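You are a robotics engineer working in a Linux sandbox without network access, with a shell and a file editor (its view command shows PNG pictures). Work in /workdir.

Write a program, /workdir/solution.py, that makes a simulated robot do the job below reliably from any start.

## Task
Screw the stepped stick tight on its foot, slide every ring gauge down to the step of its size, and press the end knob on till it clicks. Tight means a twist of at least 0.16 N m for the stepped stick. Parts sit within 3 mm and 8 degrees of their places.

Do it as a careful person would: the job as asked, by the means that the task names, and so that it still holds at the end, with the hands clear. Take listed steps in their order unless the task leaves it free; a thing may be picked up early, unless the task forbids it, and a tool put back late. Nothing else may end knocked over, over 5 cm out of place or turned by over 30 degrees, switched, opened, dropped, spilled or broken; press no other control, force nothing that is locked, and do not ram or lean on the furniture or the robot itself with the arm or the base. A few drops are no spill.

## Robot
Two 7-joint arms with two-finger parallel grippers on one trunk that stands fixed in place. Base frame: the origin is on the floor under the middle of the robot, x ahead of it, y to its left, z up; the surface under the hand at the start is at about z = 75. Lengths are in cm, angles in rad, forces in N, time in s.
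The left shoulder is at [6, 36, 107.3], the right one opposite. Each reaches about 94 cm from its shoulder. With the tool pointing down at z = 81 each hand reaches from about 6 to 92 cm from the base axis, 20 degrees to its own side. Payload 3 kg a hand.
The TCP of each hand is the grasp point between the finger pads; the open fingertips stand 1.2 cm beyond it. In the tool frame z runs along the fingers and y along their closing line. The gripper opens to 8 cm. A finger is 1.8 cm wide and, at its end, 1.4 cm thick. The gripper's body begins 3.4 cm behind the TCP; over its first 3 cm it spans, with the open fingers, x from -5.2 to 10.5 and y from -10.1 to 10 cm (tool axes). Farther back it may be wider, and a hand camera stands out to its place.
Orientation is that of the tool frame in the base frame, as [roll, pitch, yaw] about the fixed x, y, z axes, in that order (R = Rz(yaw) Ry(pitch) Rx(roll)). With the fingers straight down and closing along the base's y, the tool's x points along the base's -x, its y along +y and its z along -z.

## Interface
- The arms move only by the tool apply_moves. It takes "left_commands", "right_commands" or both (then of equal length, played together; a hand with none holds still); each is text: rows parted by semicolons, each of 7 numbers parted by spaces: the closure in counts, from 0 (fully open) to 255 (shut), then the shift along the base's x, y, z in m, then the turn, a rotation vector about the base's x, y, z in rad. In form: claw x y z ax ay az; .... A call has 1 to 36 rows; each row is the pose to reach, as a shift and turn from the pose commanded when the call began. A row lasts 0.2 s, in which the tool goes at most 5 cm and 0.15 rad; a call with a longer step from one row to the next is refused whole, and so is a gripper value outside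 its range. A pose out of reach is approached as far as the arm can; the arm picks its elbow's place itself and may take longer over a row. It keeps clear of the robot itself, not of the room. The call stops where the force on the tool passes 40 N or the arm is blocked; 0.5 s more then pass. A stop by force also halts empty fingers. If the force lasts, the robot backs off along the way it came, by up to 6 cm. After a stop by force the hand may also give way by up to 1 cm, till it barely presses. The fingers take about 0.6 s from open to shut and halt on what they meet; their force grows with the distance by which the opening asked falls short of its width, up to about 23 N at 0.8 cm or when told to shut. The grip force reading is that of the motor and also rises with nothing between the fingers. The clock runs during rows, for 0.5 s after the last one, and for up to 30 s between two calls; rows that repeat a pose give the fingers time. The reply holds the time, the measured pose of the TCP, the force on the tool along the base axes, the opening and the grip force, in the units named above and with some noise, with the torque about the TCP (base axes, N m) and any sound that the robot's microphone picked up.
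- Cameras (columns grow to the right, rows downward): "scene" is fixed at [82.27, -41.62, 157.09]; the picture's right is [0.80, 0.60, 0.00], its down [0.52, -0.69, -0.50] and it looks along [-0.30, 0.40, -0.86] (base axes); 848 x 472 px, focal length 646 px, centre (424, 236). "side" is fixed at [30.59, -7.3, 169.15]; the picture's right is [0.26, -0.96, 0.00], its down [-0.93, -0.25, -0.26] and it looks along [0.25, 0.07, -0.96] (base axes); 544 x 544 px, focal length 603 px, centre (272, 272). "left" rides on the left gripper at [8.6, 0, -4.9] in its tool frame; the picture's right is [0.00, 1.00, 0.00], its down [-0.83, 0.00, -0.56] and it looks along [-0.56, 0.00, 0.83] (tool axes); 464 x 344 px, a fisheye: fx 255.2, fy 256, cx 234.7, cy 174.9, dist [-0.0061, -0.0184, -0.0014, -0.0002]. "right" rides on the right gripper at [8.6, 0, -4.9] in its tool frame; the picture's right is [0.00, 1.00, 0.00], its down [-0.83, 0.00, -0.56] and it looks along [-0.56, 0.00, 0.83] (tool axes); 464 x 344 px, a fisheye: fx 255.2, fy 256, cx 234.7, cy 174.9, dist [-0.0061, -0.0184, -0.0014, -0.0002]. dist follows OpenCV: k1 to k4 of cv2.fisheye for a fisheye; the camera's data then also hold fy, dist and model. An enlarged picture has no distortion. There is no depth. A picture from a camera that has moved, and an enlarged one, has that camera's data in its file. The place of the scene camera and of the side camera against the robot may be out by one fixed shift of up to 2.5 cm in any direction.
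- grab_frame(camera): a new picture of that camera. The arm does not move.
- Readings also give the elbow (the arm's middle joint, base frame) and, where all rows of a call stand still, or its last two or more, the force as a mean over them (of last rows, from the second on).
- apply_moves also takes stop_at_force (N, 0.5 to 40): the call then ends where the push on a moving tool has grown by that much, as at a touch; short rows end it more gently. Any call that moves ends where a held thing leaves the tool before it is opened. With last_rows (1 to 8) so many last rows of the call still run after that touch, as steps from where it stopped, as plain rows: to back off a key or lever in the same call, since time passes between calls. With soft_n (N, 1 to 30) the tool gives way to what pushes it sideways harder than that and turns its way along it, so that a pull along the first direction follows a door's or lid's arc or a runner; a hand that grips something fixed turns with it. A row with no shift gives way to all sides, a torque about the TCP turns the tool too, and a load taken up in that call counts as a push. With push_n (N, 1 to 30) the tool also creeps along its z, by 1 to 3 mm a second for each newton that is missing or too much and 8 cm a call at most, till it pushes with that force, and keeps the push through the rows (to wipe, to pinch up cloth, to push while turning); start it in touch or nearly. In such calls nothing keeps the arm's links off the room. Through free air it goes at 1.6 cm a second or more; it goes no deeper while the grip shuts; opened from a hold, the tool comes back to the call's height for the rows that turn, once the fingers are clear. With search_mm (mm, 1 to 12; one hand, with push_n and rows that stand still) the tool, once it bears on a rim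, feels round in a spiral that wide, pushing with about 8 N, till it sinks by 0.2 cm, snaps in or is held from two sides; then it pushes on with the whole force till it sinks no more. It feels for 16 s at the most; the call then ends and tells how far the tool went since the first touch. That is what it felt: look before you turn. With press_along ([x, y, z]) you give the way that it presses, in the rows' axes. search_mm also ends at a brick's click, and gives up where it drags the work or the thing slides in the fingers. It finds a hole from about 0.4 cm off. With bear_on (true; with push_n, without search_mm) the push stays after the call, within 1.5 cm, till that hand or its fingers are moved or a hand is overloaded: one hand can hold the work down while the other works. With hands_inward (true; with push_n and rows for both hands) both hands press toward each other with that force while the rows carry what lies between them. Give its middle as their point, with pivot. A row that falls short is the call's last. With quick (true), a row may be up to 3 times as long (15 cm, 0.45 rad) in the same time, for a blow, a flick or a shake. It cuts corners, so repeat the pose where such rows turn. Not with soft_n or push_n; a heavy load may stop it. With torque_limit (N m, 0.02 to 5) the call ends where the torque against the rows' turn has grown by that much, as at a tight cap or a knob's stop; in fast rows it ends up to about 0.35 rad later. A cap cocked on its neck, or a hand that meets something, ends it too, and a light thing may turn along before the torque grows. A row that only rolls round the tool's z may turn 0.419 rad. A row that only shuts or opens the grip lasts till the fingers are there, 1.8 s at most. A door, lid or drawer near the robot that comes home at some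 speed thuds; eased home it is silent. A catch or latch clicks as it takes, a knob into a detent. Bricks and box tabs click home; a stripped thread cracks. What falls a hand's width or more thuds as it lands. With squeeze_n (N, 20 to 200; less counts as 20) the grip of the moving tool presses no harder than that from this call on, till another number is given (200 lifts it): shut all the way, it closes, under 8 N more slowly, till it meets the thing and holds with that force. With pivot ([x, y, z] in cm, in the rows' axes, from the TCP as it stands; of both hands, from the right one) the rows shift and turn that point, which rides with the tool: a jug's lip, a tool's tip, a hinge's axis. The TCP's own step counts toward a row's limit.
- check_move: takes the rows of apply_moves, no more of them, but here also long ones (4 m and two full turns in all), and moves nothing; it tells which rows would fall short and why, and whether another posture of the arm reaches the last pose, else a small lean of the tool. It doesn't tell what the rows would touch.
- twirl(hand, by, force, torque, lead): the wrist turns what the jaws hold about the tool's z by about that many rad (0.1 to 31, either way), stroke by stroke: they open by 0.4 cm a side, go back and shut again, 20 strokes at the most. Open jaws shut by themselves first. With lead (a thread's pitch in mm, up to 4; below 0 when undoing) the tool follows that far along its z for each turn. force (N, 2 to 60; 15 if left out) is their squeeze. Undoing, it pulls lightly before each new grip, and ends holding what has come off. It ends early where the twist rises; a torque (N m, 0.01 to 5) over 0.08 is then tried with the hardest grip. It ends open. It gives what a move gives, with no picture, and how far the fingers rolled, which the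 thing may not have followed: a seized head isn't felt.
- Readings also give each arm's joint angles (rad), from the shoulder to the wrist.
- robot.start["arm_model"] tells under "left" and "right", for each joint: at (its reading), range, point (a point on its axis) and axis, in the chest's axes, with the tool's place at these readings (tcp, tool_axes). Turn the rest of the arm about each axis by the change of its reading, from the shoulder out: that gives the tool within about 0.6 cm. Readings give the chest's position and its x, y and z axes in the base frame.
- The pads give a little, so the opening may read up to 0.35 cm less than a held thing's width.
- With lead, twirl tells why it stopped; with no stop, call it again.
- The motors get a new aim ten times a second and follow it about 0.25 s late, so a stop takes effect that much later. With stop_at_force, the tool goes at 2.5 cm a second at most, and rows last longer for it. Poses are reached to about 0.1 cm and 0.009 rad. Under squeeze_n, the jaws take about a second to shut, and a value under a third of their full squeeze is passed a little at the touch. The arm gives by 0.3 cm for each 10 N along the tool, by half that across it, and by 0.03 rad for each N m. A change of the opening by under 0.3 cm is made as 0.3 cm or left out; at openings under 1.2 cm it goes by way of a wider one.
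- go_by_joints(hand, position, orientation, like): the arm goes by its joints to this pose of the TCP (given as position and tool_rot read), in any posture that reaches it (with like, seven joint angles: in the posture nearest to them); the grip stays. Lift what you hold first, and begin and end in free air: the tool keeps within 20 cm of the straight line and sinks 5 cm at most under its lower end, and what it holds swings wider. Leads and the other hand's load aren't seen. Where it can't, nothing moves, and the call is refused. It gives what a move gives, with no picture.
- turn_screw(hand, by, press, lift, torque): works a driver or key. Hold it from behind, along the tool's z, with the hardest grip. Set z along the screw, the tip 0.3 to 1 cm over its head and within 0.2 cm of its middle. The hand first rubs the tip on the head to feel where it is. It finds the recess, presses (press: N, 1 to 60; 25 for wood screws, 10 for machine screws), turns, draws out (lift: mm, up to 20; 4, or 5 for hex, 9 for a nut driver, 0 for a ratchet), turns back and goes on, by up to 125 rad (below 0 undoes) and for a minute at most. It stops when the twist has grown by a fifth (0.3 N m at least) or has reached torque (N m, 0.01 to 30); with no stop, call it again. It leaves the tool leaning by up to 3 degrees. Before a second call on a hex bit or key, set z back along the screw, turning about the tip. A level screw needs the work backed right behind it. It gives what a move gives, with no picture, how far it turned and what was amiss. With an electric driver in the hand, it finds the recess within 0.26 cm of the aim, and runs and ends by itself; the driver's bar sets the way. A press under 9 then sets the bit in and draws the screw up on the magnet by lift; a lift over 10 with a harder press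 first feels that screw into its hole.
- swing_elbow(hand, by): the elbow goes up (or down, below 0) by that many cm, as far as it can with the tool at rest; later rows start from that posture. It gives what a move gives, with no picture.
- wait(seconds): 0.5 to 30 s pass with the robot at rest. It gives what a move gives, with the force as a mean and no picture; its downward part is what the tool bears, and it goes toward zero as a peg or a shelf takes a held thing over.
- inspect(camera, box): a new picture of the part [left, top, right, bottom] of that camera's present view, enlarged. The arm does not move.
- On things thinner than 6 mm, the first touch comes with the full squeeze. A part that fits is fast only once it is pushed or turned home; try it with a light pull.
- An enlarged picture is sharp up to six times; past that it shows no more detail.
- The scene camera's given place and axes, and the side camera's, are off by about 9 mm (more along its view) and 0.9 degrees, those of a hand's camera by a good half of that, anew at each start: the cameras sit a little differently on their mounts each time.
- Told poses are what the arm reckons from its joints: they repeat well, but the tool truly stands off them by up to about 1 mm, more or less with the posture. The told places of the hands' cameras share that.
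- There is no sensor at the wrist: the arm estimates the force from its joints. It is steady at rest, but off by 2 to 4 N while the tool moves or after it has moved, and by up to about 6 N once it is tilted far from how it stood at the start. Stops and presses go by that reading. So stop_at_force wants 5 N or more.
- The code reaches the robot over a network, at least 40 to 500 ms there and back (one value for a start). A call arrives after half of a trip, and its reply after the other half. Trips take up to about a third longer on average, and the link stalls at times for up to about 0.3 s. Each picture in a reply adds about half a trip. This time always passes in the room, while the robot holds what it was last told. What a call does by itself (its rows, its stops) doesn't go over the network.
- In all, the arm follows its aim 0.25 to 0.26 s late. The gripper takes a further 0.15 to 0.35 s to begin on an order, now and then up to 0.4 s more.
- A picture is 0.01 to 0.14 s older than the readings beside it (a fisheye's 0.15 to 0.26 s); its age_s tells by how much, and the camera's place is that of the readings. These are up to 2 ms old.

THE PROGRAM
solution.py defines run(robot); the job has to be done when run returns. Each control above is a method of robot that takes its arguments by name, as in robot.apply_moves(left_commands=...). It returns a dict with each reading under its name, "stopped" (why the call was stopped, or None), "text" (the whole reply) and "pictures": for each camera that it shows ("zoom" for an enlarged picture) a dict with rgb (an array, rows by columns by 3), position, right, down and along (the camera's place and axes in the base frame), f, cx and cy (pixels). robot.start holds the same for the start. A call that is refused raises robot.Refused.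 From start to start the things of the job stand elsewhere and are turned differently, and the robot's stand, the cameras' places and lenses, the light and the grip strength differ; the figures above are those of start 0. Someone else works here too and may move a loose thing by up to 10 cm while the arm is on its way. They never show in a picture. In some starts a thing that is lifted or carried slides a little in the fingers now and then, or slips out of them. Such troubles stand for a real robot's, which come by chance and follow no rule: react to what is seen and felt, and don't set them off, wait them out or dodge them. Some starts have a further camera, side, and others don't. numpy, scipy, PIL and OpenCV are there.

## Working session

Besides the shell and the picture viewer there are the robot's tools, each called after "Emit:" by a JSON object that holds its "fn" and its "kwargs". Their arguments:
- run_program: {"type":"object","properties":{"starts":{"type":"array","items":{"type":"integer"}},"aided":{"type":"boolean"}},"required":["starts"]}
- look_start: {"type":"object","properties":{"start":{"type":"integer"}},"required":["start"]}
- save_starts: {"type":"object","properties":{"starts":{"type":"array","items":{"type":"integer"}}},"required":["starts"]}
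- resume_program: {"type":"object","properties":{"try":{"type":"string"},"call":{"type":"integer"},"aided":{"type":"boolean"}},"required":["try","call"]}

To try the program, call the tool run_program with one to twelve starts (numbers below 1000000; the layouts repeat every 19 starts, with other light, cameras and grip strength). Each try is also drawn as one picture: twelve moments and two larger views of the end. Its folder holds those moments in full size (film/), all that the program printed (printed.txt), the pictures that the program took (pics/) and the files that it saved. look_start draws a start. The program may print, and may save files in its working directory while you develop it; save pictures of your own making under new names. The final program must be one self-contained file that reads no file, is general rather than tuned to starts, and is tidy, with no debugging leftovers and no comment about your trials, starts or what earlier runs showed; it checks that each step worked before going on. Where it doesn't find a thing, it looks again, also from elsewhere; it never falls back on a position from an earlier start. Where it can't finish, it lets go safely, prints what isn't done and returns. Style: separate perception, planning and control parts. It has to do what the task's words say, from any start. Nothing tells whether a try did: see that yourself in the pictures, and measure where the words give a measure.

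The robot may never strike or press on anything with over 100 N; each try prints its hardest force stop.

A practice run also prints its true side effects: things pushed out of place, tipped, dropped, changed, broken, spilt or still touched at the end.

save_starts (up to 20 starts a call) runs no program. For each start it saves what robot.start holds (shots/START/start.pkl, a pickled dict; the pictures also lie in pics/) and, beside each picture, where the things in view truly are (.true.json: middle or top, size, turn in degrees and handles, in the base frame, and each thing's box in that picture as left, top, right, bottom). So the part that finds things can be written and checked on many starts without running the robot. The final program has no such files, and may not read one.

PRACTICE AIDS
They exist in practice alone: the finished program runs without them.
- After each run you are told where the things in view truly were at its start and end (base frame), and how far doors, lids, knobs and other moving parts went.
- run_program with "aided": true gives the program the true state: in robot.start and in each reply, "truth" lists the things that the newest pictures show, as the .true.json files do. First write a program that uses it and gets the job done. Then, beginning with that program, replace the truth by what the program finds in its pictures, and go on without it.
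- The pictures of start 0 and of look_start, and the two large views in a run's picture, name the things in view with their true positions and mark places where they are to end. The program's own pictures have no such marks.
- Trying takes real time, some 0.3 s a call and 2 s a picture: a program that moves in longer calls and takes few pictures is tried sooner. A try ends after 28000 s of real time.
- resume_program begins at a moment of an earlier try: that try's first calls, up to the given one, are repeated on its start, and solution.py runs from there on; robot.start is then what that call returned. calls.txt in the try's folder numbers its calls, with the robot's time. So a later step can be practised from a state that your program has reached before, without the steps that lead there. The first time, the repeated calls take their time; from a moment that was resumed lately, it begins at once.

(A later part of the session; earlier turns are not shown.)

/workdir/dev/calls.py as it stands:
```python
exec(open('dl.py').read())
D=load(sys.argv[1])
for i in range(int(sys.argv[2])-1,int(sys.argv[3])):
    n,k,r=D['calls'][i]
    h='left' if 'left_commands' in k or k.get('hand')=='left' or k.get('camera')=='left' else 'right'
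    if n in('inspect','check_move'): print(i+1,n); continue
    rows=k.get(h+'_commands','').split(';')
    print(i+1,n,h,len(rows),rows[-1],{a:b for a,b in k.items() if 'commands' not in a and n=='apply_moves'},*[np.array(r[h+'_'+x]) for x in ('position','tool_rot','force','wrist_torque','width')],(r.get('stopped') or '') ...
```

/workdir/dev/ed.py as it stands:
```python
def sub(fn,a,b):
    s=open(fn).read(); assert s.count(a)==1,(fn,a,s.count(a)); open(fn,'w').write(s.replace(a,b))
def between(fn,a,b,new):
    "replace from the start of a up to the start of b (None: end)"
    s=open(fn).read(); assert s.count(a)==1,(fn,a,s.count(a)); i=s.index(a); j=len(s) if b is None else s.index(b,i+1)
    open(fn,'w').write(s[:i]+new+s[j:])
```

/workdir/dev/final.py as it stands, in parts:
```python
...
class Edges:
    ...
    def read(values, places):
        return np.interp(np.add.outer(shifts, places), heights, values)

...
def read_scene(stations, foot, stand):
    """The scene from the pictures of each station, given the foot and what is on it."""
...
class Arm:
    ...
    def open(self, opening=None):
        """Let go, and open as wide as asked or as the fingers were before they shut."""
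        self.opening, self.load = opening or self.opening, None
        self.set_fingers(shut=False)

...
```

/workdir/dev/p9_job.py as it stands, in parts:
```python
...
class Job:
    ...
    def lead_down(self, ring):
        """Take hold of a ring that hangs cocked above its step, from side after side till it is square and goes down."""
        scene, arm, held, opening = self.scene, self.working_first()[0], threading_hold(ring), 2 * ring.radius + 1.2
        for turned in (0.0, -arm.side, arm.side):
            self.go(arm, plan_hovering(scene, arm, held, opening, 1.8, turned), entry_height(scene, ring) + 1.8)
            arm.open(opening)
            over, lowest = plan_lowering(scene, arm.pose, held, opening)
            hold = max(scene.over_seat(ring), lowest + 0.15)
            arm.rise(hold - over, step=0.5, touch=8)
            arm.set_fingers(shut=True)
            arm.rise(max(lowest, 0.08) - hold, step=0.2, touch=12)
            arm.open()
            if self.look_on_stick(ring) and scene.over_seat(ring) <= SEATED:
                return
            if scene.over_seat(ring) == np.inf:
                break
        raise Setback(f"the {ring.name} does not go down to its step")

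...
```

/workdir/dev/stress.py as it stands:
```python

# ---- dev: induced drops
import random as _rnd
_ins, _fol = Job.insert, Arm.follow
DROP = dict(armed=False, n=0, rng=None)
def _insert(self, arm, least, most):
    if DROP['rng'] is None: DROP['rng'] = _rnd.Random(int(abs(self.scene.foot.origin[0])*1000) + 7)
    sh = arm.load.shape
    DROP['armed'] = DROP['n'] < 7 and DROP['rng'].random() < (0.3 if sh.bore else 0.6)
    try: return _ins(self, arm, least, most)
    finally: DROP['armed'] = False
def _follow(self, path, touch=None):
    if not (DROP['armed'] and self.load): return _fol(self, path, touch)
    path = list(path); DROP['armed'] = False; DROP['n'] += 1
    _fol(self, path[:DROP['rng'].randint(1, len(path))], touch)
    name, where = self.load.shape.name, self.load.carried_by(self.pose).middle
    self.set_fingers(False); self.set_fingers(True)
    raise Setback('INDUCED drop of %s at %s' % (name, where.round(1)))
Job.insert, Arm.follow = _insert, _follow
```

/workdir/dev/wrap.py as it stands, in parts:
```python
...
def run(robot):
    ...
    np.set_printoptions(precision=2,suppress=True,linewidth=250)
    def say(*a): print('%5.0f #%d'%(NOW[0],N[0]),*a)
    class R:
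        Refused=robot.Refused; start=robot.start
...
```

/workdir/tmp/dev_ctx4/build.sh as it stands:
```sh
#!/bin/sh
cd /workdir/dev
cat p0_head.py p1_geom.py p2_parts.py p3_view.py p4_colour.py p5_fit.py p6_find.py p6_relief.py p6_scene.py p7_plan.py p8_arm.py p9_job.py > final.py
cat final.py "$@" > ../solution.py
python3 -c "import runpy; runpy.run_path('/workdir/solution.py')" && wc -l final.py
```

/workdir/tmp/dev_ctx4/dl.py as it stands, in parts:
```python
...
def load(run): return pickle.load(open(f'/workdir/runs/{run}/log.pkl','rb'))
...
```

```bash
cd /workdir/runs; for r in 039_start64 039_start57 039_start59 039_start60; do echo == $r; grep -E "Setback|read_scene|put_aside|has_turned|lead_down|stopped in|take " $r/printed.txt | grep -v "it sank\|feel_down" | cut -c1-250 | awk '/take /{ if (p) print; p=0; next} {print; p=1}' | head -70; done
```

```text
== 039_start64
  138 #104    read_scene p47 foot [65.46  6.58 75.  ] step [68.2 28.6 76.6] 90; blue [71.7 12.7 75.4] 0; oran [48.3  0.8 75.4] 0; gree [52.1 13.2 75.4] 0; purp [73.1 -6.8 76. ] 35; yell [57.3 15.  75.4] 0; red  [56.4  1.7 75.4] 0; teal [ 57.  -15.8  
  138 #104 put_aside stepped stick
  180 #111    take left h64 t-90 c0.3 w2.07 z76.95
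Setback: INDUCED drop of stepped stick at [65.5  6.5 86.4].
  286 #192    read_scene p90 foot [65.46  6.58 75.  ] step [65.  20.3 76.2] 96; blue [71.7 12.7 75.4] 0; oran [48.3  0.8 75.4] 0; gree [52.2 13.2 75.4] 0; purp [73.2 -6.8 76. ] 36; yell [57.3 14.9 75.4] 0; red  [56.4  1.7 75.4] 0; teal [ 57.  -15.8  
  286 #192 put_aside stepped stick
  335 #203    take left h-20 t-96 c0.1 w2.07 z77.41
Setback: INDUCED drop of stepped stick at [65.4  6.6 86.4].
  440 #282    read_scene p130 foot [65.46  6.58 75.  ] blue [71.7 12.7 75.4] 0; oran [48.3  0.8 75.4] 0; gree [52.2 13.2 75.4] 0; purp [73.1 -6.8 76.1] 37; yell [57.4 14.9 75.4] 0; red  [56.4  1.7 75.4] 0; teal [ 57.1 -15.9  76.4] 0; end  [75.1  0.2 
  662 #319    has_turned p135 (np.False_, 0.94)
  688 #329    take left h-80 t38 c1.5 w2.81 z76.58
Setback: INDUCED drop of green ring gauge at [52.2 13.1 77.4].
  842 #422    read_scene p172 foot [65.46  6.58 75.  ] gree [52.2 13.3 75.4] 0; purp [73.1 -6.8 76. ] 36; yell [57.3 15.  75.4] 0; red  [56.4  1.7 75.4] 0; teal [ 57.  -15.8  76.4] 0; end  [75.1  0.2 76. ] 0 MISSING []
  890 #432    take left h30 t38 c1.4 w2.45 z76.54
Setback: INDUCED drop of green ring gauge at [59.3  9.7 85.7].
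  959 #487    read_scene p202 foot [65.46  6.58 75.  ] gree [59.   9.7 75.4] 0; purp [73.1 -6.8 76.2] 37; yell [57.4 15.  75.4] 0; red  [56.5  1.7 75.4] 0; teal [ 57.1 -15.8  76.4] 0; end  [75.2  0.3 76. ] 0 MISSING []
  992 #494    take right h0 t38 c2.5 w2.42 z76.61
== 039_start57
  124 #108    read_scene p50 foot [65.54 -3.46 75.  ] step [67.3 21.9 76.6] 90; blue [ 50.4 -13.8  75.4] 0; oran [49.8  3.6 75.4] 0; gree [ 74.  -21.5  75.4] 0; purp [59.6  3.8 75.4] 0; yell [ 74.7 -12.6  75.4] 0; red  [67.7  1.2 76.1] 45; teal [57.2
  124 #108 put_aside red ring gauge
  158 #115    take left h-115 t-13 c2.6 w1.83 z77.27
  405 #180    has_turned p62 (np.False_, 0.8)
  431 #191    take right h-30 t38 c1.4 w2.85 z76.59
Setback: INDUCED drop of blue ring gauge at [ 56.1 -10.   83.2].
  491 #248    read_scene p96 foot [65.54 -3.46 75.  ] blue [56.4 -9.9 75.4] 0; oran [49.8  3.6 75.4] 0; gree [ 74.  -21.5  75.4] 0; purp [59.6  3.8 75.4] 0; yell [ 74.7 -12.6  75.4] 0; red  [51.  -3.  75.4] 0; teal [57.2 -5.3 75.4] 0; end  [72.   8.6
  534 #258    take right h80 t38 c1.5 w2.79 z76.58
Setback: INDUCED drop of end knob at [69.3  3.4 88.2].
  897 #454    read_scene p137 foot [65.54 -3.46 75.  ] end  [69.3  3.3 76. ] 0 MISSING []
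  940 #464    take left h20 t0 c0.4 w1.80 z76.80
== 039_start59
  114 #105    read_scene p47 foot [60.54 -3.52 75.  ] step [72.   3.5 76.2] 96; blue [48.9  3.9 75.4] 0; oran [ 64.  -21.1  76.4] 0; gree [ 58.4 -31.9  75.4] 0; purp [ 70.3 -12.4  75.4] 0; yell [ 70.7 -19.9  75.4] 0; red  [ 38.8 -13.6  75.4] 0; teal 
  114 #105 put_aside stepped stick
  157 #112    take left h44 t96 c0.5 w2.05 z76.78
  371 #175     apply_moves stopped in row 16 (left hand): the force on the tool passed its limit at 40 N (the readings are from after the stop); the commanded pose is now the measured one []
Setback: the left arm was stopped: stopped in row 16 (left hand): the force on the tool passed its limit at 40 N (the readings are from after the stop); the commanded pose is now the measured one.
  421 #227    read_scene p93 foot [60.54 -3.52 75.  ] blue [48.9  3.9 75.4] 0; oran [ 64.  -21.1  76.4] 0; gree [ 58.4 -31.9  75.4] 0; purp [ 70.3 -12.3  75.4] 0; yell [ 70.7 -19.9  75.4] 0; red  [ 38.9 -13.5  75.4] 0; teal [69.7  7.3 75.4] 0; end  [
  505 #256    has_turned p97 (np.False_, 0.89)
  518 #263    take left h20 t38 c1.6 w2.81 z76.62
Setback: INDUCED drop of orange ring gauge at [61.4 -6.1 92.5].
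  622 #340    read_scene p131 foot [60.54 -3.52 75.  ] oran [ 94.5 -60.3  75.4] 0; gree [ 58.4 -31.9  75.4] 0; purp [ 70.3 -12.4  75.4] 0; yell [ 70.3 -21.   75.4] 0; red  [ 38.9 -13.6  75.4] 0; teal [69.7  7.3 75.4] 0; end  [66.   3.7 76. ] 0 MISSIN
  622 #340 put_aside orange ring gauge
Setback: the hand has no room to take the orange ring gauge.
  690 #389    read_scene p160 foot [60.54 -3.52 75.  ] gree [ 58.4 -31.9  75.4] 0; purp [ 70.3 -12.4  75.4] 0; yell [ 70.3 -21.   75.4] 0; red  [ 38.9 -13.5  75.4] 0; teal [69.7  7.3 75.4] 0; end  [66.   3.7 76. ] 0 MISSING ['orange ring gauge']
Setback: the orange ring gauge is not to be seen.
  745 #437    read_scene p190 foot [60.54 -3.52 75.  ] oran [ 94.5 -60.2  75.4] 0; gree [ 58.3 -32.1  75.4] 0; purp [ 70.3 -12.4  75.4] 0; yell [ 70.3 -21.1  75.4] 0; red  [ 38.9 -13.5  75.4] 0; teal [69.7  7.2 75.4] 0; end  [66.   3.7 76. ] 0 MISSIN
  745 #437 put_aside orange ring gauge
Setback: the hand has no room to take the orange ring gauge.
  806 #485    read_scene p220 foot [60.54 -3.52 75.  ] oran [ 94.5 -60.3  75.4] 0; gree [ 58.4 -31.9  75.4] 0; purp [ 70.3 -12.4  75.4] 0; yell [ 70.4 -21.   75.4] 0; red  [ 38.8 -13.6  75.4] 0; teal [69.7  7.3 75.4] 0; end  [66.   3.7 76. ] 0 MISSIN
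  806 #485 put_aside orange ring gauge
Setback: the hand has no room to take the orange ring gauge.
  875 #532    read_scene p249 foot [60.54 -3.52 75.  ] gree [ 58.4 -31.9  75.4] 0; purp [ 70.3 -12.4  75.4] 0; yell [ 70.4 -21.1  75.4] 0; red  [ 38.9 -13.5  75.4] 0; teal [69.7  7.3 75.4] 0; end  [66.   3.7 76. ] 0 MISSING ['orange ring gauge']
Setback: the orange ring gauge is not to be seen.
  942 #581    read_scene p278 foot [60.54 -3.52 75.  ] oran [ 94.5 -60.2  75.4] 0; gree [ 58.3 -32.   75.4] 0; purp [ 70.3 -12.4  75.4] 0; yell [ 70.3 -21.   75.4] 0; red  [ 39.  -13.5  75.4] 0; teal [69.7  7.3 75.4] 0; end  [66.   3.7 76. ] 0 MISSIN
  942 #581 put_aside orange ring gauge
Setback: the hand has no room to take the orange ring gauge.
 1002 #629    read_scene p308 foot [60.54 -3.52 75.  ] oran [ 94.5 -60.2  75.4] 0; gree [ 58.4 -31.9  75.4] 0; purp [ 70.3 -12.4  75.4] 0; yell [ 70.3 -21.   75.4] 0; red  [ 38.9 -13.6  75.4] 0; teal [69.7  7.3 75.4] 0; end  [66.   3.7 76. ] 0 MISSIN
 1002 #629 put_aside orange ring gauge
Setback: the hand has no room to take the orange ring gauge.
== 039_start60
  121 #106    read_scene p47 foot [65.51  6.46 75.  ] step [69.2 13.9 76.7] 101; blue [65.6  0.9 76. ] 22; oran [50.6  6.8 75.4] 0; gree [ 74.  -10.4  75.4] 0; purp [ 70.8 -23.1  75.4] 0; yell [ 45.8 -22.5  75.4] 0; red  [ 62.3 -14.7  76.4] 0; teal [
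  121 #106 put_aside blue ring gauge
  163 #116    take right h106 t4 c2.0 w2.77 z77.03
  173 #123 put_aside stepped stick
  196 #135    take left h116 t-101 c0.5 w2.07 z77.51
Setback: INDUCED drop of stepped stick at [60.  13.2 85.6].
  284 #214    read_scene p90 foot [65.51  6.46 75.  ] step [52.8  1.  76.6] 90; blue [51.  -0.1 75.4] 0; oran [46.7  5.2 75.4] 0; gree [ 74.  -10.3  75.4] 0; purp [ 70.8 -23.1  75.4] 0; yell [ 45.8 -22.5  75.4] 0; red  [ 62.3 -14.7  76.4] 0; teal [44
  316 #221    take right h-58 t90 c0.8 w1.05 z77.41
  546 #271    has_turned p100 (np.False_, 0.97)
  563 #281    take right h-10 t38 c1.9 w2.81 z76.59
Setback: INDUCED drop of blue ring gauge at [60.7  4.3 92.6].
  619 #337    read_scene p134 foot [65.51  6.46 75.  ] blue [49.1 -1.  75.4] 0; oran [46.6  5.2 75.4] 0; gree [ 74.  -10.4  75.4] 0; purp [ 70.8 -23.1  75.4] 0; yell [ 45.7 -22.5  75.4] 0; red  [ 62.3 -14.7  76.4] 0; teal [44.5 -4.5 75.4] 0; end  [72
  663 #348    take right h-10 t38 c1.8 w2.85 z76.68
Setback: INDUCED drop of green ring gauge at [72.3 -6.9 86.6].
  812 #447    read_scene p170 foot [65.51  6.46 75.  ] gree [78.1 -7.2 76.3] 57; purp [ 70.8 -23.1  75.4] 0; yell [ 45.8 -22.5  75.4] 0; red  [ 62.3 -14.7  76.4] 0; teal [44.5 -4.5 75.4] 0; end  [72.9  2.6 76. ] 0 MISSING []
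  812 #447 put_aside green ring gauge
Setback: the hand has no room to take the green ring gauge.
  882 #496    read_scene p199 foot [65.51  6.46 75.  ] gree [78.1 -7.2 76.3] 57; purp [ 70.8 -23.   75.4] 0; yell [ 45.8 -22.5  75.4] 0; red  [ 62.3 -14.7  76.4] 0; teal [44.5 -4.5 75.4] 0; end  [72.9  2.6 76. ] 0 MISSING []
  882 #496 put_aside green ring gauge
  908 #503    take right h-0 t-19 c6.1 w2.42 z77.38
  975 #533 lead_down green ring gauge
 1027 #557    take right h50 t38 c1.4 w2.26 z76.55
Setback: INDUCED drop of purple ring gauge at [ 69.6 -10.6  84.5].
 1083 #610    read_scene p235 foot [65.51  6.46 75.  ] purp [72.8 -9.8 76.2] 75; yell [ 45.8 -22.5  75.4] 0; red  [ 62.3 -14.7  76.4] 0; teal [44.5 -4.5 75.4] 0; end  [72.9  2.6 76. ] 0 MISSING []
 1083 #610 put_aside purple ring gauge
Setback: the purple ring gauge is not where it was.
 1165 #666    read_scene p265 foot [65.51  6.46 75.  ] purp [72.7 -9.8 76.4] 89; yell [ 45.8 -22.5  75.4] 0; red  [ 62.4 -14.7  76.4] 0; teal [44.6 -4.5 75.4] 0; end  [72.9  2.6 76. ] 0 MISSING []
 1165 #666 put_aside purple ring gauge
 1207 #676    take right h-30 t91 c0.2 w0.86 z77.39
Setback: the purple ring gauge is not where it was.
 1262 #731    read_scene p296 foot [65.51  6.46 75.  ] purp [ 68.7 -24.4  76.4] 92; yell [ 45.7 -22.5  75.4] 0; red  [ 62.3 -14.7  76.4] 0; teal [44.5 -4.4 75.4] 0; end  [72.9  2.5 76. ] 0 MISSING []
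 1305 #741    take right h-119 t76 c2.2 w2.18 z76.67
Setback: INDUCED drop of teal ring gauge at [60.1  3.6 88.8].
 1482 #849    read_scene p329 foot [65.51  6.46 75.  ] teal [60.2  3.5 75.4] 0; end  [72.9  2.6 76. ] 0 MISSING []
 1516 #857    take left h-140 t-14 c5.8 w1.64 z76.48
Setback: INDUCED drop of end knob at [72.5  2.9 86.3].
 1610 #920    read_scene p352 foot [65.51  6.46 75.  ] end  [72.5  2.8 76. ] 0 MISSING []
 1648 #930    take left h-160 t0 c0.8 w1.76 z76.87
```

View /workdir/runs/039_start60/film.png

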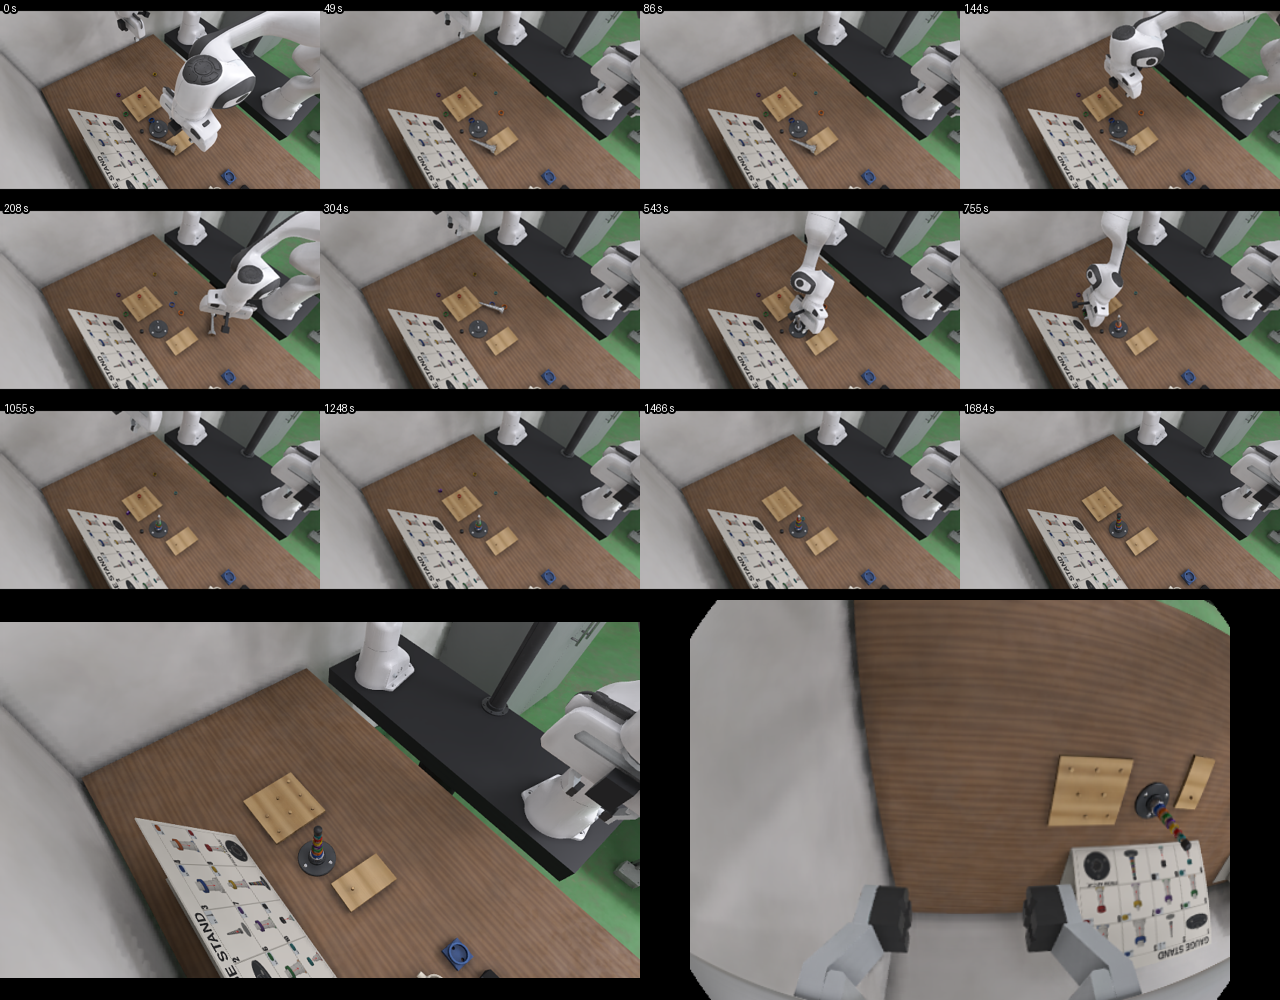

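```bash
cd /workdir/dev; grep -n -B14 -A6 "#175" ../runs/039_start59/printed.txt | cut -c1-220 | head -40; python3 calls.py 039_start59 160 178 | cut -c1-230; python3 - <<'E'
exec(open('dl.py').read())
D=load('039_start59')
for i in range(168,178):
    n,k,r=D['calls'][i]
    if 'left_elbow' in r: print(i+1,n,r['left_joint angles'],r['left_elbow'],r['right_position'],r['right_elbow'])
print(D['calls'][174][1])
E
```

```text
13-  179 #126    take left h101 t108 c2.0 w1.09 z76.51
14-  186 #130    find_in_hand p52 steppe 0.56 moved[ 0.83 -3.82  0.6 ] tilt 20.2 err[0.03 0.07 0.1 ] tilt 20/20
15-  195 #136    find_in_hand p54 steppe 0.64 moved[ 0.57 -0.23 -0.01] tilt 2.1 err[ 0.09 -0.07  0.06] tilt 2/2
16-  195 #136    axis_as_seen p54 [-0.01 -0.02  0.  ]
17-  198 #140    find_in_hand p56 steppe 0.65 moved[0.   0.03 0.04] tilt 0.6 err[ 0.1  -0.04  0.11] tilt 1/1
18-  198 #140    axis_as_seen p56 [0. 0. 0.]
19-  202 #142      down 1.65 of 2.26 TOUCH F [-1.5  1.7 -2.6] over 0.61
20-  203 #143 screw_stick 
21-  211 #147    stick_on_foot p57 0.4876260257700835
22-  217 #151      down 3.53 of 3.50  F [0.1 0.8 1.6] 
23-  279 #152     twirl None ['fingers rolled: 16.336', 'strokes: 7']
24-  325 #153     twirl the twist at the wrist rose to the torque asked for ['fingers rolled: 8.831', 'strokes: 6', 'stopped: the twist at the wrist rose to the torque asked for']
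25-  331 #158    stick_on_foot p58 0.026980139976217288
26-  331 #158 tighten_collar 
27:  371 #175     apply_moves stopped in row 16 (left hand): the force on the tool passed its limit at 40 N (the readings are from after the stop); the commanded pose is now the measured one []
28-Setback: the left arm was stopped: stopped in row 16 (left hand): the force on the tool passed its limit at 40 N (the readings are from after the stop); the commanded pose is now the measured one.
29:  371 #175 recover 
30-  377 #178 survey 
31-  385 #182    stick_on_foot p61 0.024312979701448967
32-  421 #227    read_scene p93 foot [60.54 -3.52 75.  ] blue [48.9  3.9 75.4] 0; oran [ 64.  -21.1  76.4] 0; gree [ 58.4 -31.9  75.4] 0; purp [ 70.3 -12.3  75.4] 0; yell [ 70.7 -19.9  75.4] 0; red  [ 38.9 -13.5  75.4] 0
33-  421 #227 screw_stick 
34-  449 #231    stick_on_foot p94 0.01812572790511524
35-  449 #231 tighten_collar 
160 apply_moves left 23 128 0.00884 -0.06702 -0.00442 1.09358 -0.19948 -1.05185 {} [60.34 -3.87 93.57] [-2.89 -0.68  0.54] [-1.5  2.7  0.7] [-0.31 -0.09 -0.17] 3.99 
161 apply_moves left 3 96 0.00000 0.00000 0.00000 0.00000 0.00000 0.00000 {} [60.34 -3.87 93.57] [-2.89 -0.68  0.54] [-1.6  2.8  0.7] [-0.31 -0.1  -0.18] 5.02 
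162 apply_moves left 36 96 0.00097 0.00017 -0.13934 -0.00205 -0.00554 -0.00240 {'stop_at_force': 7} [60.46 -3.85 79.65] [-2.89 -0.68  0.54] [-2.5  1.5  1.9] [-0.42 -0.09 -0.16] 5.02 
163 apply_moves left 7 96 -0.00016 -0.00002 -0.01012 0.00071 -0.00285 0.00268 {'stop_at_force': 7} [60.46 -3.82 78.61] [-2.89 -0.68  0.54] [-1.9  2.2  1. ] [-0.46 -0.13 -0.13] 5.02 
164 apply_moves left 2 96 -0.00016 -0.00032 0.00028 0.00071 -0.00285 0.00268 {} [60.41 -3.89 78.64] [-2.9  -0.69  0.55] [-2.   2.   0.8] [-0.41 -0.12 -0.12] 5.02 
165 wait right 1  {} [ 42.02 -36.   117.89] [-3.14 -0.01  3.14] [-0.1  0.2  0.9] [-0.05  0.04 -0.14] 7.99 
166 inspect
167 apply_moves left 3 255 0.00000 0.00000 0.00000 0.00000 0.00000 0.00000 {} [60.38 -3.81 78.63] [-2.91 -0.69  0.56] [-5.4  3.4  0.8] [-0.51 -0.47  0.1 ] 3.5 
168 apply_moves left 21 255 -0.00092 0.00135 0.00008 0.01090 0.00972 -0.87882 {} [60.34 -3.64 78.75] [-2.9  -0.68 -0.33] [-1.6  6.6  1.4] [-0.72 -0.32  0.46] 3.4 
169 apply_moves left 3 96 0.00000 0.00000 0.00000 0.00000 0.00000 0.00000 {} [60.35 -3.63 78.76] [-2.91 -0.69 -0.32] [-1.6  2.9 -1.8] [-0.45 -0.28 -0.02] 5.02 
170 apply_moves left 22 96 0.00094 -0.00222 0.00478 0.00989 0.00442 0.86352 {} [60.44 -3.96 79.13] [-2.87 -0.67  0.51] [-1.4  2.4 -0.5] [-0.19 -0.1  -0.06] 5.02 
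171 apply_moves left 2 96 0.00004 0.00108 -0.00492 -0.00912 -0.01547 0.01576 {} [60.43 -3.87 78.62] [-2.89 -0.69  0.54] [-3.6  2.1  0.3] [-0.21 -0.28 -0.17] 5.02 
172 wait right 1  {} [ 42.02 -36.   117.89] [-3.14 -0.01  3.14] [-0.7  0.9 -1.3] [-0.02 -0.06 -0.06] 7.99 
173 inspect
174 apply_moves left 3 255 0.00000 0.00000 0.00000 0.00000 0.00000 0.00000 {} [60.39 -3.78 78.64] [-2.89 -0.69  0.54] [-5.9  4.7  1.5] [-0.31 -0.4  -0.13] 3.4 
175 apply_moves left 21 255 -0.00102 0.00105 -0.00002 -0.00142 0.00524 -0.87498 {} [60.58 -3.67 78.81] [-2.91 -0.69 -0.08] [-1.4  4.  -1.7] [-0.54 -0.3  -0.15] 3.46 stopped in row 16 (left hand): the force
176 wait right 1  {} [ 42.02 -35.99 117.89] [-3.14 -0.01  3.14] [ 0.7  0.8 -0.1] [-0.03  0.03 -0.09] 7.99 
177 apply_moves left 3 96 0.00000 0.00000 0.00000 0.00000 0.00000 0.00000 {} [60.57 -3.67 78.8 ] [-2.9  -0.69 -0.09] [-2.4  3.8 -1.2] [-0.34 -0.28 -0.1 ] 4.95 
178 apply_moves left 11 96 0.00000 0.00000 0.18200 0.00000 -0.00000 0.00000 {} [60.6  -3.68 97.05] [-2.9  -0.69 -0.09] [-2.9  1.6 -0.7] [-0.24 -0.27  0.08] 4.95 
169 apply_moves [0.564, 0.731, 0.087, 1.84, -1.653, 0.476, -1.25] [28.59, 20.81, 125.3] [42.02, -36.0, 117.89] [-5.9, -37.71, 137.7]
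170 apply_moves [0.651, 0.883, 0.175, 1.522, -0.977, 1.124, -1.143] [28.68, 16.89, 121.1] [42.02, -36.0, 117.89] [-5.9, -37.71, 137.7]
171 apply_moves [0.656, 0.892, 0.166, 1.52, -0.984, 1.121, -1.114] [28.7, 16.8, 120.8] [42.02, -35.99, 117.89] [-5.9, -37.71, 137.7]
172 wait [0.656, 0.892, 0.166, 1.52, -0.984, 1.121, -1.114] [28.7, 16.8, 120.8] [42.02, -36.0, 117.89] [-5.9, -37.71, 137.7]
174 apply_moves [0.656, 0.888, 0.166, 1.525, -0.986, 1.117, -1.108] [28.7, 16.8, 120.91] [42.01, -35.99, 117.9] [-5.9, -37.71, 137.7]
175 apply_moves [0.599, 0.749, 0.105, 1.805, -1.436, 0.634, -1.241] [28.32, 19.79, 124.88] [42.02, -35.99, 117.89] [-5.9, -37.71, 137.7]
176 wait [0.599, 0.749, 0.105, 1.803, -1.436, 0.634, -1.241] [28.32, 19.79, 124.88] [42.02, -35.99, 117.89] [-5.9, -37.71, 137.7]
177 apply_moves [0.604, 0.749, 0.101, 1.803, -1.44, 0.641, -1.237] [28.21, 19.7, 124.79] [42.02, -36.0, 117.89] [-5.9, -37.71, 137.7]
178 apply_moves [0.527, 0.389, 0.206, 1.92, -1.14, 0.742, -1.592] [21.99, 24.71, 133.49] [42.02, -36.0, 117.89] [-5.9, -37.71, 137.7]
{'left_commands': '255 0.00043 -0.00067 -0.00002 -0.00330 0.00409 -0.04595;255 0.00032 -0.00061 -0.00002 -0.00322 0.00416 -0.08959;255 0.00021 -0.00055 -0.00002 -0.00313 0.00423 -0.13322;255 0.00011 -0.00049 -0.00002 -0.00303 0.00430 -0.17685;255 0.00001 -0.00042 -0.00002 -0.00294 0.00437 -0.22049;255 -0.00008 -0.00034 -0.00002 -0.00285 0.00444 -0.26412;255 -0.00018 -0.00026 -0.00002 -0.00275 0.00450 -0.30775;255 -0.00027 -0.00018 -0.00002 -0.00266 0.00457 -0.35138;255 -0.00035 -0.00010 -0.00002 -0.00256 0.00463 -0.39502;255 -0.00044 -0.00001 -0.00002 -0.00246 0.00469 -0.43865;255 -0.00052 0.00009 -0.00002 -0.00236 0.00475 -0.48228;255 -0.00059 0.00018 -0.00002 -0.00226 0.00481 -0.52592;255 -0.00066 0.00028 -0.00002 -0.00216 0.00487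 -0.56955;255 -0.00073 0.00038 -0.00002 -0.00206 0.00492 -0.61318;255 -0.00079 0.00049 -0.00002 -0.00196 0.00498 -0.65682;255 -0.00084 0.00060 -0.00002 -0.00185 0.00503 -0.70045;255 -0.00089 0.00071 -0.00002 -0.00175 0.00509 -0.74408;255 -0.00094 0.00082 -0.00002 -0.00164 0.00514 -0.78772;255 -0.00098 0.00093 -0.00002 -0.00153 0.00519 -0.83135;255 -0.00102 0.00105 -0.00002 -0.00142 0.00524 -0.87498;255 -0.00102 0.00105 -0.00002 -0.00142 0.00524 -0.87498'}
```

View /workdir/runs/039_start59/film.png

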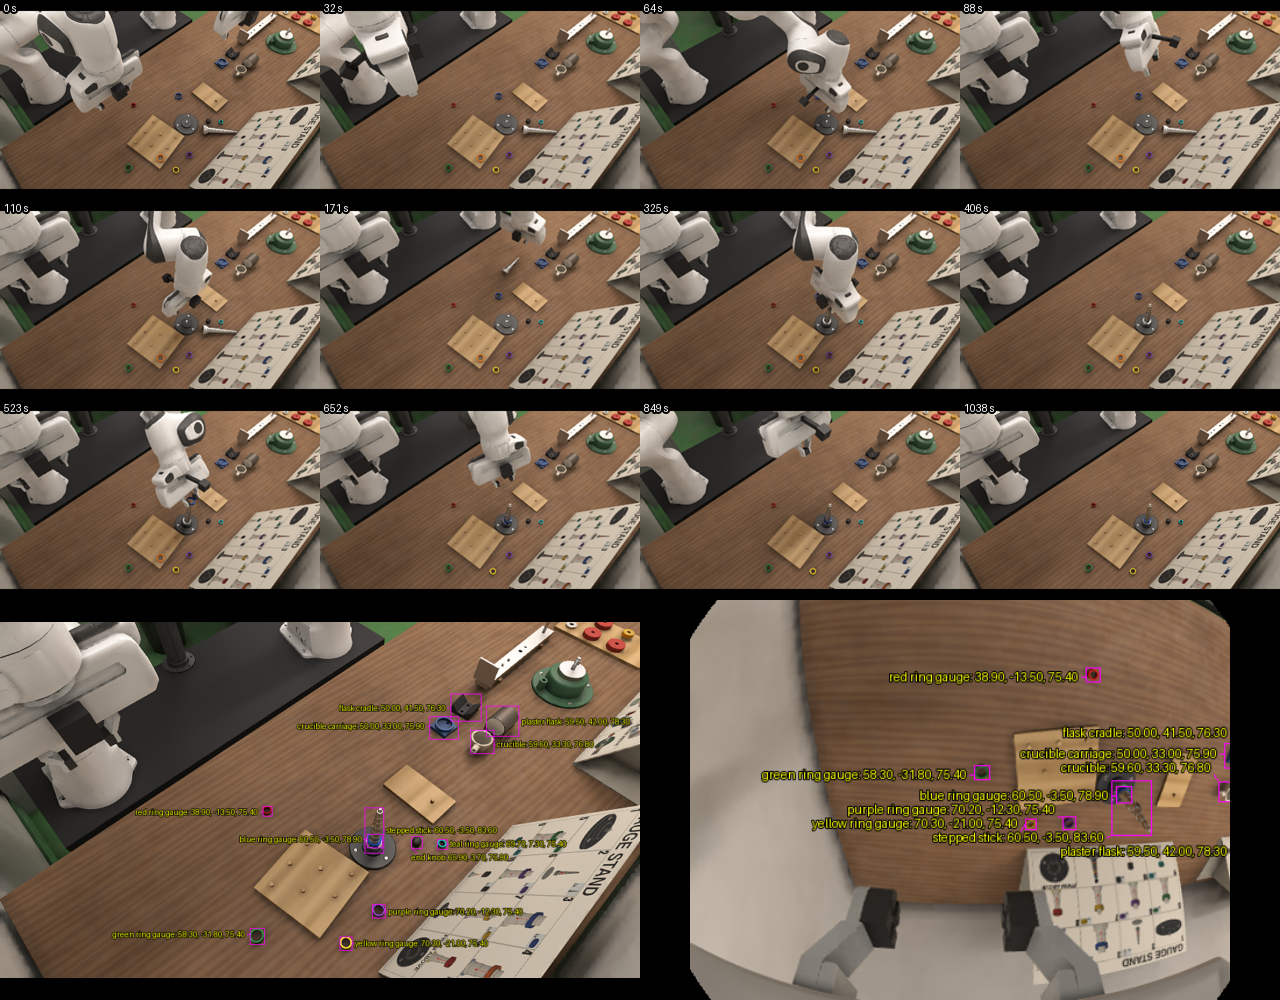

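```bash
cd /workdir/dev; cat ev.sh; python3 - <<'E'
from ed import *
sub('wrap.py',"""    def say(*a): print('%5.0f #%d'%(NOW[0],N[0]),*a)
""","""    import builtins as _b; TR=open('trace.txt','w',buffering=1)
    def say(*a): _b.print('%5.0f #%d'%(NOW[0],N[0]),*a,file=TR)
    def both(*a): _b.print(' '.join(map(str,a))[:110]); _b.print(*a,file=TR)
    globals()['print']=both
""")
sub('p9_job.py','''"""Take hold of a ring that hangs cocked above its step, from side after side till it is square and goes down."""''','''"""Take hold of a ring that hangs cocked above its step, from side after side till it goes down."""''')
E
cat > ev.sh <<'E'
#!/bin/sh
cd /workdir/runs
for r in "$@"; do echo == $r; grep -E "Setback|put_aside|lead_down|stopped in|take |END|blocked|press_knob|MISSING \['" $r/trace.txt | grep -v "it sank\|feel_down" | sed 's/read_scene.*MISSING/MISSING/' | cut -c1-150 | awk '/take /{ if (p) print; p=0; next} {print; p=1}'; done
E
./build.sh wrap.py stress.py; awk 'length>120{print FILENAME": "FNR}' p?_*.py
```

```text
#!/bin/sh
# show setbacks with context
for r in "$@"; do echo "== $r"; grep -n -B${B:-3} -E 'Setback|heard: thud|force on|Traceback|Not done' /workdir/runs/$r/printed.txt | cut -c1-${W:-190}; grep -h 'MISSING \[.[a-z]' /workdir/runs/$r/printed.txt | sed 's/foot.*MISSING/MISSING/'; tail -1 /workdir/runs/$r/printed.txt; done
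2283 final.py
```

Emit:
{"fn": "run_program", "kwargs": {"starts": [58,61,62,63], "aided": true}}

```text
start 58: the program ran to its end; ended at 1130 s after 569 calls; force stops 0; side effects: none; picture: runs/040_start58/film.png
truly, at the start (base frame, cm): blue ring gauge middle [69.0, 5.2, 76.4], turned -167.0 degrees; orange ring gauge middle [49.8, 16.7, 75.4], turned -151.0 degrees; green ring gauge middle [76.4, 19.1, 75.4], turned -10.0 degrees; purple ring gauge middle [76.3, -9.0, 75.4], turned -153.0 degrees; yellow ring gauge middle [79.6, -19.8, 75.4], turned -141.0 degrees; red ring gauge middle [77.4, 13.6, 75.4], turned 155.0 degrees; teal ring gauge middle [65.2, -25.5, 75.4], turned -172.0 degrees; stepped stick middle [62.1, 12.2, 76.2], turned -85.0 degrees; end knob middle [50.2, 29.9, 75.9], turned 27.0 degrees; gauge board middle [63.5, -10.5, 75.8], turned -90.0 degrees; stick board middle [63.5, 23.5, 76.0], turned -90.0 degrees; crucible carriage middle [55.0, 43.0, 75.9], turned -93.0 degrees; crucible middle [64.6, 43.3, 76.8], turned -80.0 degrees; plaster flask middle [64.5, 52.0, 78.3], turned -90.0 degrees; flask cradle middle [55.0, 51.5, 76.3], turned -86.0 degrees; flask chock middle [64.5, 52.0, 76.2], turned -90.0 degrees
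truly, at the end (base frame, cm): blue ring gauge middle [65.5, 6.5, 78.9], turned -178.0 degrees; orange ring gauge middle [65.5, 6.5, 80.4], turned 103.0 degrees; green ring gauge middle [65.5, 6.5, 82.0], turned -17.0 degrees; purple ring gauge middle [65.5, 6.5, 83.6], turned -118.0 degrees; yellow ring gauge middle [65.5, 6.5, 85.2], turned -110.0 degrees; red ring gauge middle [65.5, 6.5, 86.8], turned 155.0 degrees; teal ring gauge middle [65.5, 6.5, 88.4], turned 78.0 degrees; stepped stick middle [65.5, 6.5, 83.6], turned 3.0 degrees; end knob middle [65.5, 6.5, 90.6], turned 7.0 degrees; crucible carriage middle [55.0, 43.0, 75.9], turned -93.0 degrees
Setback: INDUCED drop of stepped stick at [67.8 13.  85. ].
Setback: INDUCED drop of orange ring gauge at [60.4  9.7 87.9].
Setback: INDUCED drop of teal ring gauge at [65.5 -1.2 89.2].
Done: the stick is tight, and the rings and the knob are on.

start 61: the program ran to its end; ended at 949 s after 561 calls; force stops 0; side effects: none; picture: runs/040_start61/film.png
truly, at the start (base frame, cm): blue ring gauge middle [76.5, -25.4, 75.4], turned -108.0 degrees; orange ring gauge middle [72.9, 3.2, 75.4], turned -57.0 degrees; green ring gauge middle [56.3, -3.9, 75.4], turned -48.0 degrees; purple ring gauge middle [42.5, -16.4, 75.4], turned 128.0 degrees; yellow ring gauge middle [75.8, 12.6, 75.4], turned -158.0 degrees; red ring gauge middle [74.7, -6.8, 75.4], turned -106.0 degrees; teal ring gauge middle [76.5, -1.4, 75.4], turned 79.0 degrees; stepped stick middle [53.0, 5.0, 76.2], turned 111.0 degrees; end knob middle [59.0, 21.8, 75.9], turned -175.0 degrees; crucible middle [64.6, 33.3, 76.8], turned -80.0 degrees; stick board middle [64.3, 14.2, 76.0], turned -87.0 degrees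; crucible carriage middle [55.0, 33.0, 75.9], turned -93.0 degrees; plaster flask middle [64.5, 42.0, 78.3], turned -90.0 degrees; flask chock middle [64.5, 42.0, 76.2], turned -90.0 degrees; flask cradle middle [55.0, 41.5, 76.3], turned -86.0 degrees; gauge board middle [63.5, -20.5, 75.8], turned -90.0 degrees
truly, at the end (base frame, cm): blue ring gauge middle [83.4, 43.9, 76.4], turned -84.0 degrees; orange ring gauge middle [72.9, 3.2, 75.4], turned -57.0 degrees; green ring gauge middle [56.3, -3.9, 75.4], turned -48.0 degrees; purple ring gauge middle [42.5, -16.4, 75.4], turned 128.0 degrees; yellow ring gauge middle [75.8, 12.6, 75.4], turned -158.0 degrees; red ring gauge middle [74.7, -6.8, 75.4], turned -106.0 degrees; teal ring gauge middle [76.9, -1.1, 75.4], turned 74.0 degrees; stepped stick middle [65.5, -3.5, 83.6], turned -10.0 degrees; end knob middle [59.0, 21.8, 75.9], turned -175.0 degrees; flask cradle middle [55.0, 41.5, 76.3], turned -86.0 degrees; crucible carriage middle [55.0, 33.0, 75.9], turned -93.0 degrees
Setback: INDUCED drop of blue ring gauge at [66.9 -5.7 92.7].
Setback: the hand has no room to take the blue ring gauge.
Setback: the hand has no room to take the blue ring gauge.
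Setback: the hand has no room to take the blue ring gauge.
Setback: the hand has no room to take the blue ring gauge.
Setback: the hand has no room to take the blue ring gauge.
Setback: the hand has no room to take the blue ring gauge.
Setback: the hand has no room to take the blue ring gauge.
Not done: sliding down the blue ring gauge, sliding down the orange ring gauge, sliding down the green ring ga

start 62: the program ran to its end; ended at 1089 s after 448 calls; force stops 0; side effects: none; picture: runs/040_start62/film.png
truly, at the start (base frame, cm): blue ring gauge middle [57.1, 2.7, 75.4], turned -17.0 degrees; orange ring gauge middle [72.5, -40.6, 75.4], turned 87.0 degrees; green ring gauge middle [63.7, 0.9, 75.4], turned -71.0 degrees; purple ring gauge middle [52.2, -16.5, 76.0], turned 53.0 degrees; yellow ring gauge middle [75.1, -4.2, 75.4], turned -142.0 degrees; red ring gauge middle [75.2, -14.4, 75.4], turned -32.0 degrees; teal ring gauge middle [56.9, -9.3, 75.4], turned -115.0 degrees; stepped stick middle [53.5, 17.0, 76.7], turned -44.0 degrees; end knob middle [69.2, -1.7, 75.9], turned -115.0 degrees; gauge board middle [60.4, -24.8, 75.8], turned -89.0 degrees; crucible middle [64.6, 28.3, 76.8], turned -80.0 degrees; crucible carriage middle [55.0, 28.0, 75.9], turned -93.0 degrees; stick board middle [61.3, 10.8, 76.0], turned -84.0 degrees; plaster flask middle [64.5, 37.0, 78.3], turned -90.0 degrees; flask cradle middle [55.0, 36.5, 76.3], turned -86.0 degrees; flask chock middle [64.5, 37.0, 76.2], turned -90.0 degrees
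truly, at the end (base frame, cm): blue ring gauge middle [65.5, -8.5, 78.9], turned -96.0 degrees; orange ring gauge middle [65.5, -8.5, 80.4], turned 38.0 degrees; green ring gauge middle [65.5, -8.5, 82.0], turned 121.0 degrees; purple ring gauge middle [65.5, -8.5, 83.6], turned -84.0 degrees; yellow ring gauge middle [65.5, -8.5, 85.2], turned -131.0 degrees; red ring gauge middle [65.5, -8.5, 86.8], turned -13.0 degrees; teal ring gauge middle [65.5, -8.5, 88.4], turned -96.0 degrees; stepped stick middle [65.5, -8.5, 83.6], turned -20.0 degrees; end knob middle [65.5, -8.5, 90.6], turned -115.0 degrees; flask cradle middle [55.0, 36.5, 76.3], turned -86.0 degrees
Setback: INDUCED drop of green ring gauge at [64.  -0.5 79.8].
Setback: INDUCED drop of green ring gauge at [64.3 -2.8 90.6].
Done: the stick is tight, and the rings and the knob are on.

start 63: the program ran to its end; ended at 1458 s after 679 calls; force stops 0; side effects: none; picture: runs/040_start63/film.png
truly, at the start (base frame, cm): blue ring gauge middle [58.3, 6.8, 75.4], turned -35.0 degrees; orange ring gauge middle [58.3, 13.4, 75.4], turned -80.0 degrees; green ring gauge middle [77.3, 14.8, 75.4], turned -111.0 degrees; purple ring gauge middle [49.6, 4.7, 75.4], turned 177.0 degrees; yellow ring gauge middle [65.3, -1.0, 75.4], turned -29.0 degrees; red ring gauge middle [69.6, -5.4, 75.9], turned 2.0 degrees; teal ring gauge middle [63.4, 12.9, 75.4], turned -29.0 degrees; stepped stick middle [57.6, 30.3, 76.6], turned -77.0 degrees; end knob middle [63.8, 32.9, 75.9], turned -40.0 degrees; crucible carriage middle [60.0, 43.0, 75.9], turned -93.0 degrees; stick board middle [65.5, 23.2, 76.0], turned -79.0 degrees; crucible middle [69.6, 43.3, 76.8], turned -80.0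 degrees; flask cradle middle [60.0, 51.5, 76.3], turned -86.0 degrees; plaster flask middle [69.5, 52.0, 78.3], turned -90.0 degrees; flask chock middle [69.5, 52.0, 76.2], turned -90.0 degrees
truly, at the end (base frame, cm): blue ring gauge middle [70.5, 6.5, 78.9], turned -74.0 degrees; orange ring gauge middle [70.5, 6.5, 80.4], turned -11.0 degrees; green ring gauge middle [70.5, 6.5, 82.0], turned -42.0 degrees; purple ring gauge middle [70.5, 6.5, 83.6], turned 148.0 degrees; yellow ring gauge middle [70.5, 6.5, 85.2], turned -9.0 degrees; red ring gauge middle [70.5, 6.5, 86.8], turned 155.0 degrees; teal ring gauge middle [70.5, 6.5, 88.4], turned -72.0 degrees; stepped stick middle [70.5, 6.5, 83.6], turned -73.0 degrees; end knob middle [70.5, 6.5, 90.6], turned 46.0 degrees
Setback: the fingers shut to 0.0 cm instead of 0.7 to 1.2 cm.
Setback: INDUCED drop of stepped stick at [58.2 32.5 86.4].
Setback: INDUCED drop of blue ring gauge at [58.2  6.7 77.4].
Setback: INDUCED drop of blue ring gauge at [64.1  6.7 86.5].
Setback: INDUCED drop of red ring gauge at [70.4  0.3 87.4].
Done: the stick is tight, and the rings and the knob are on.
```

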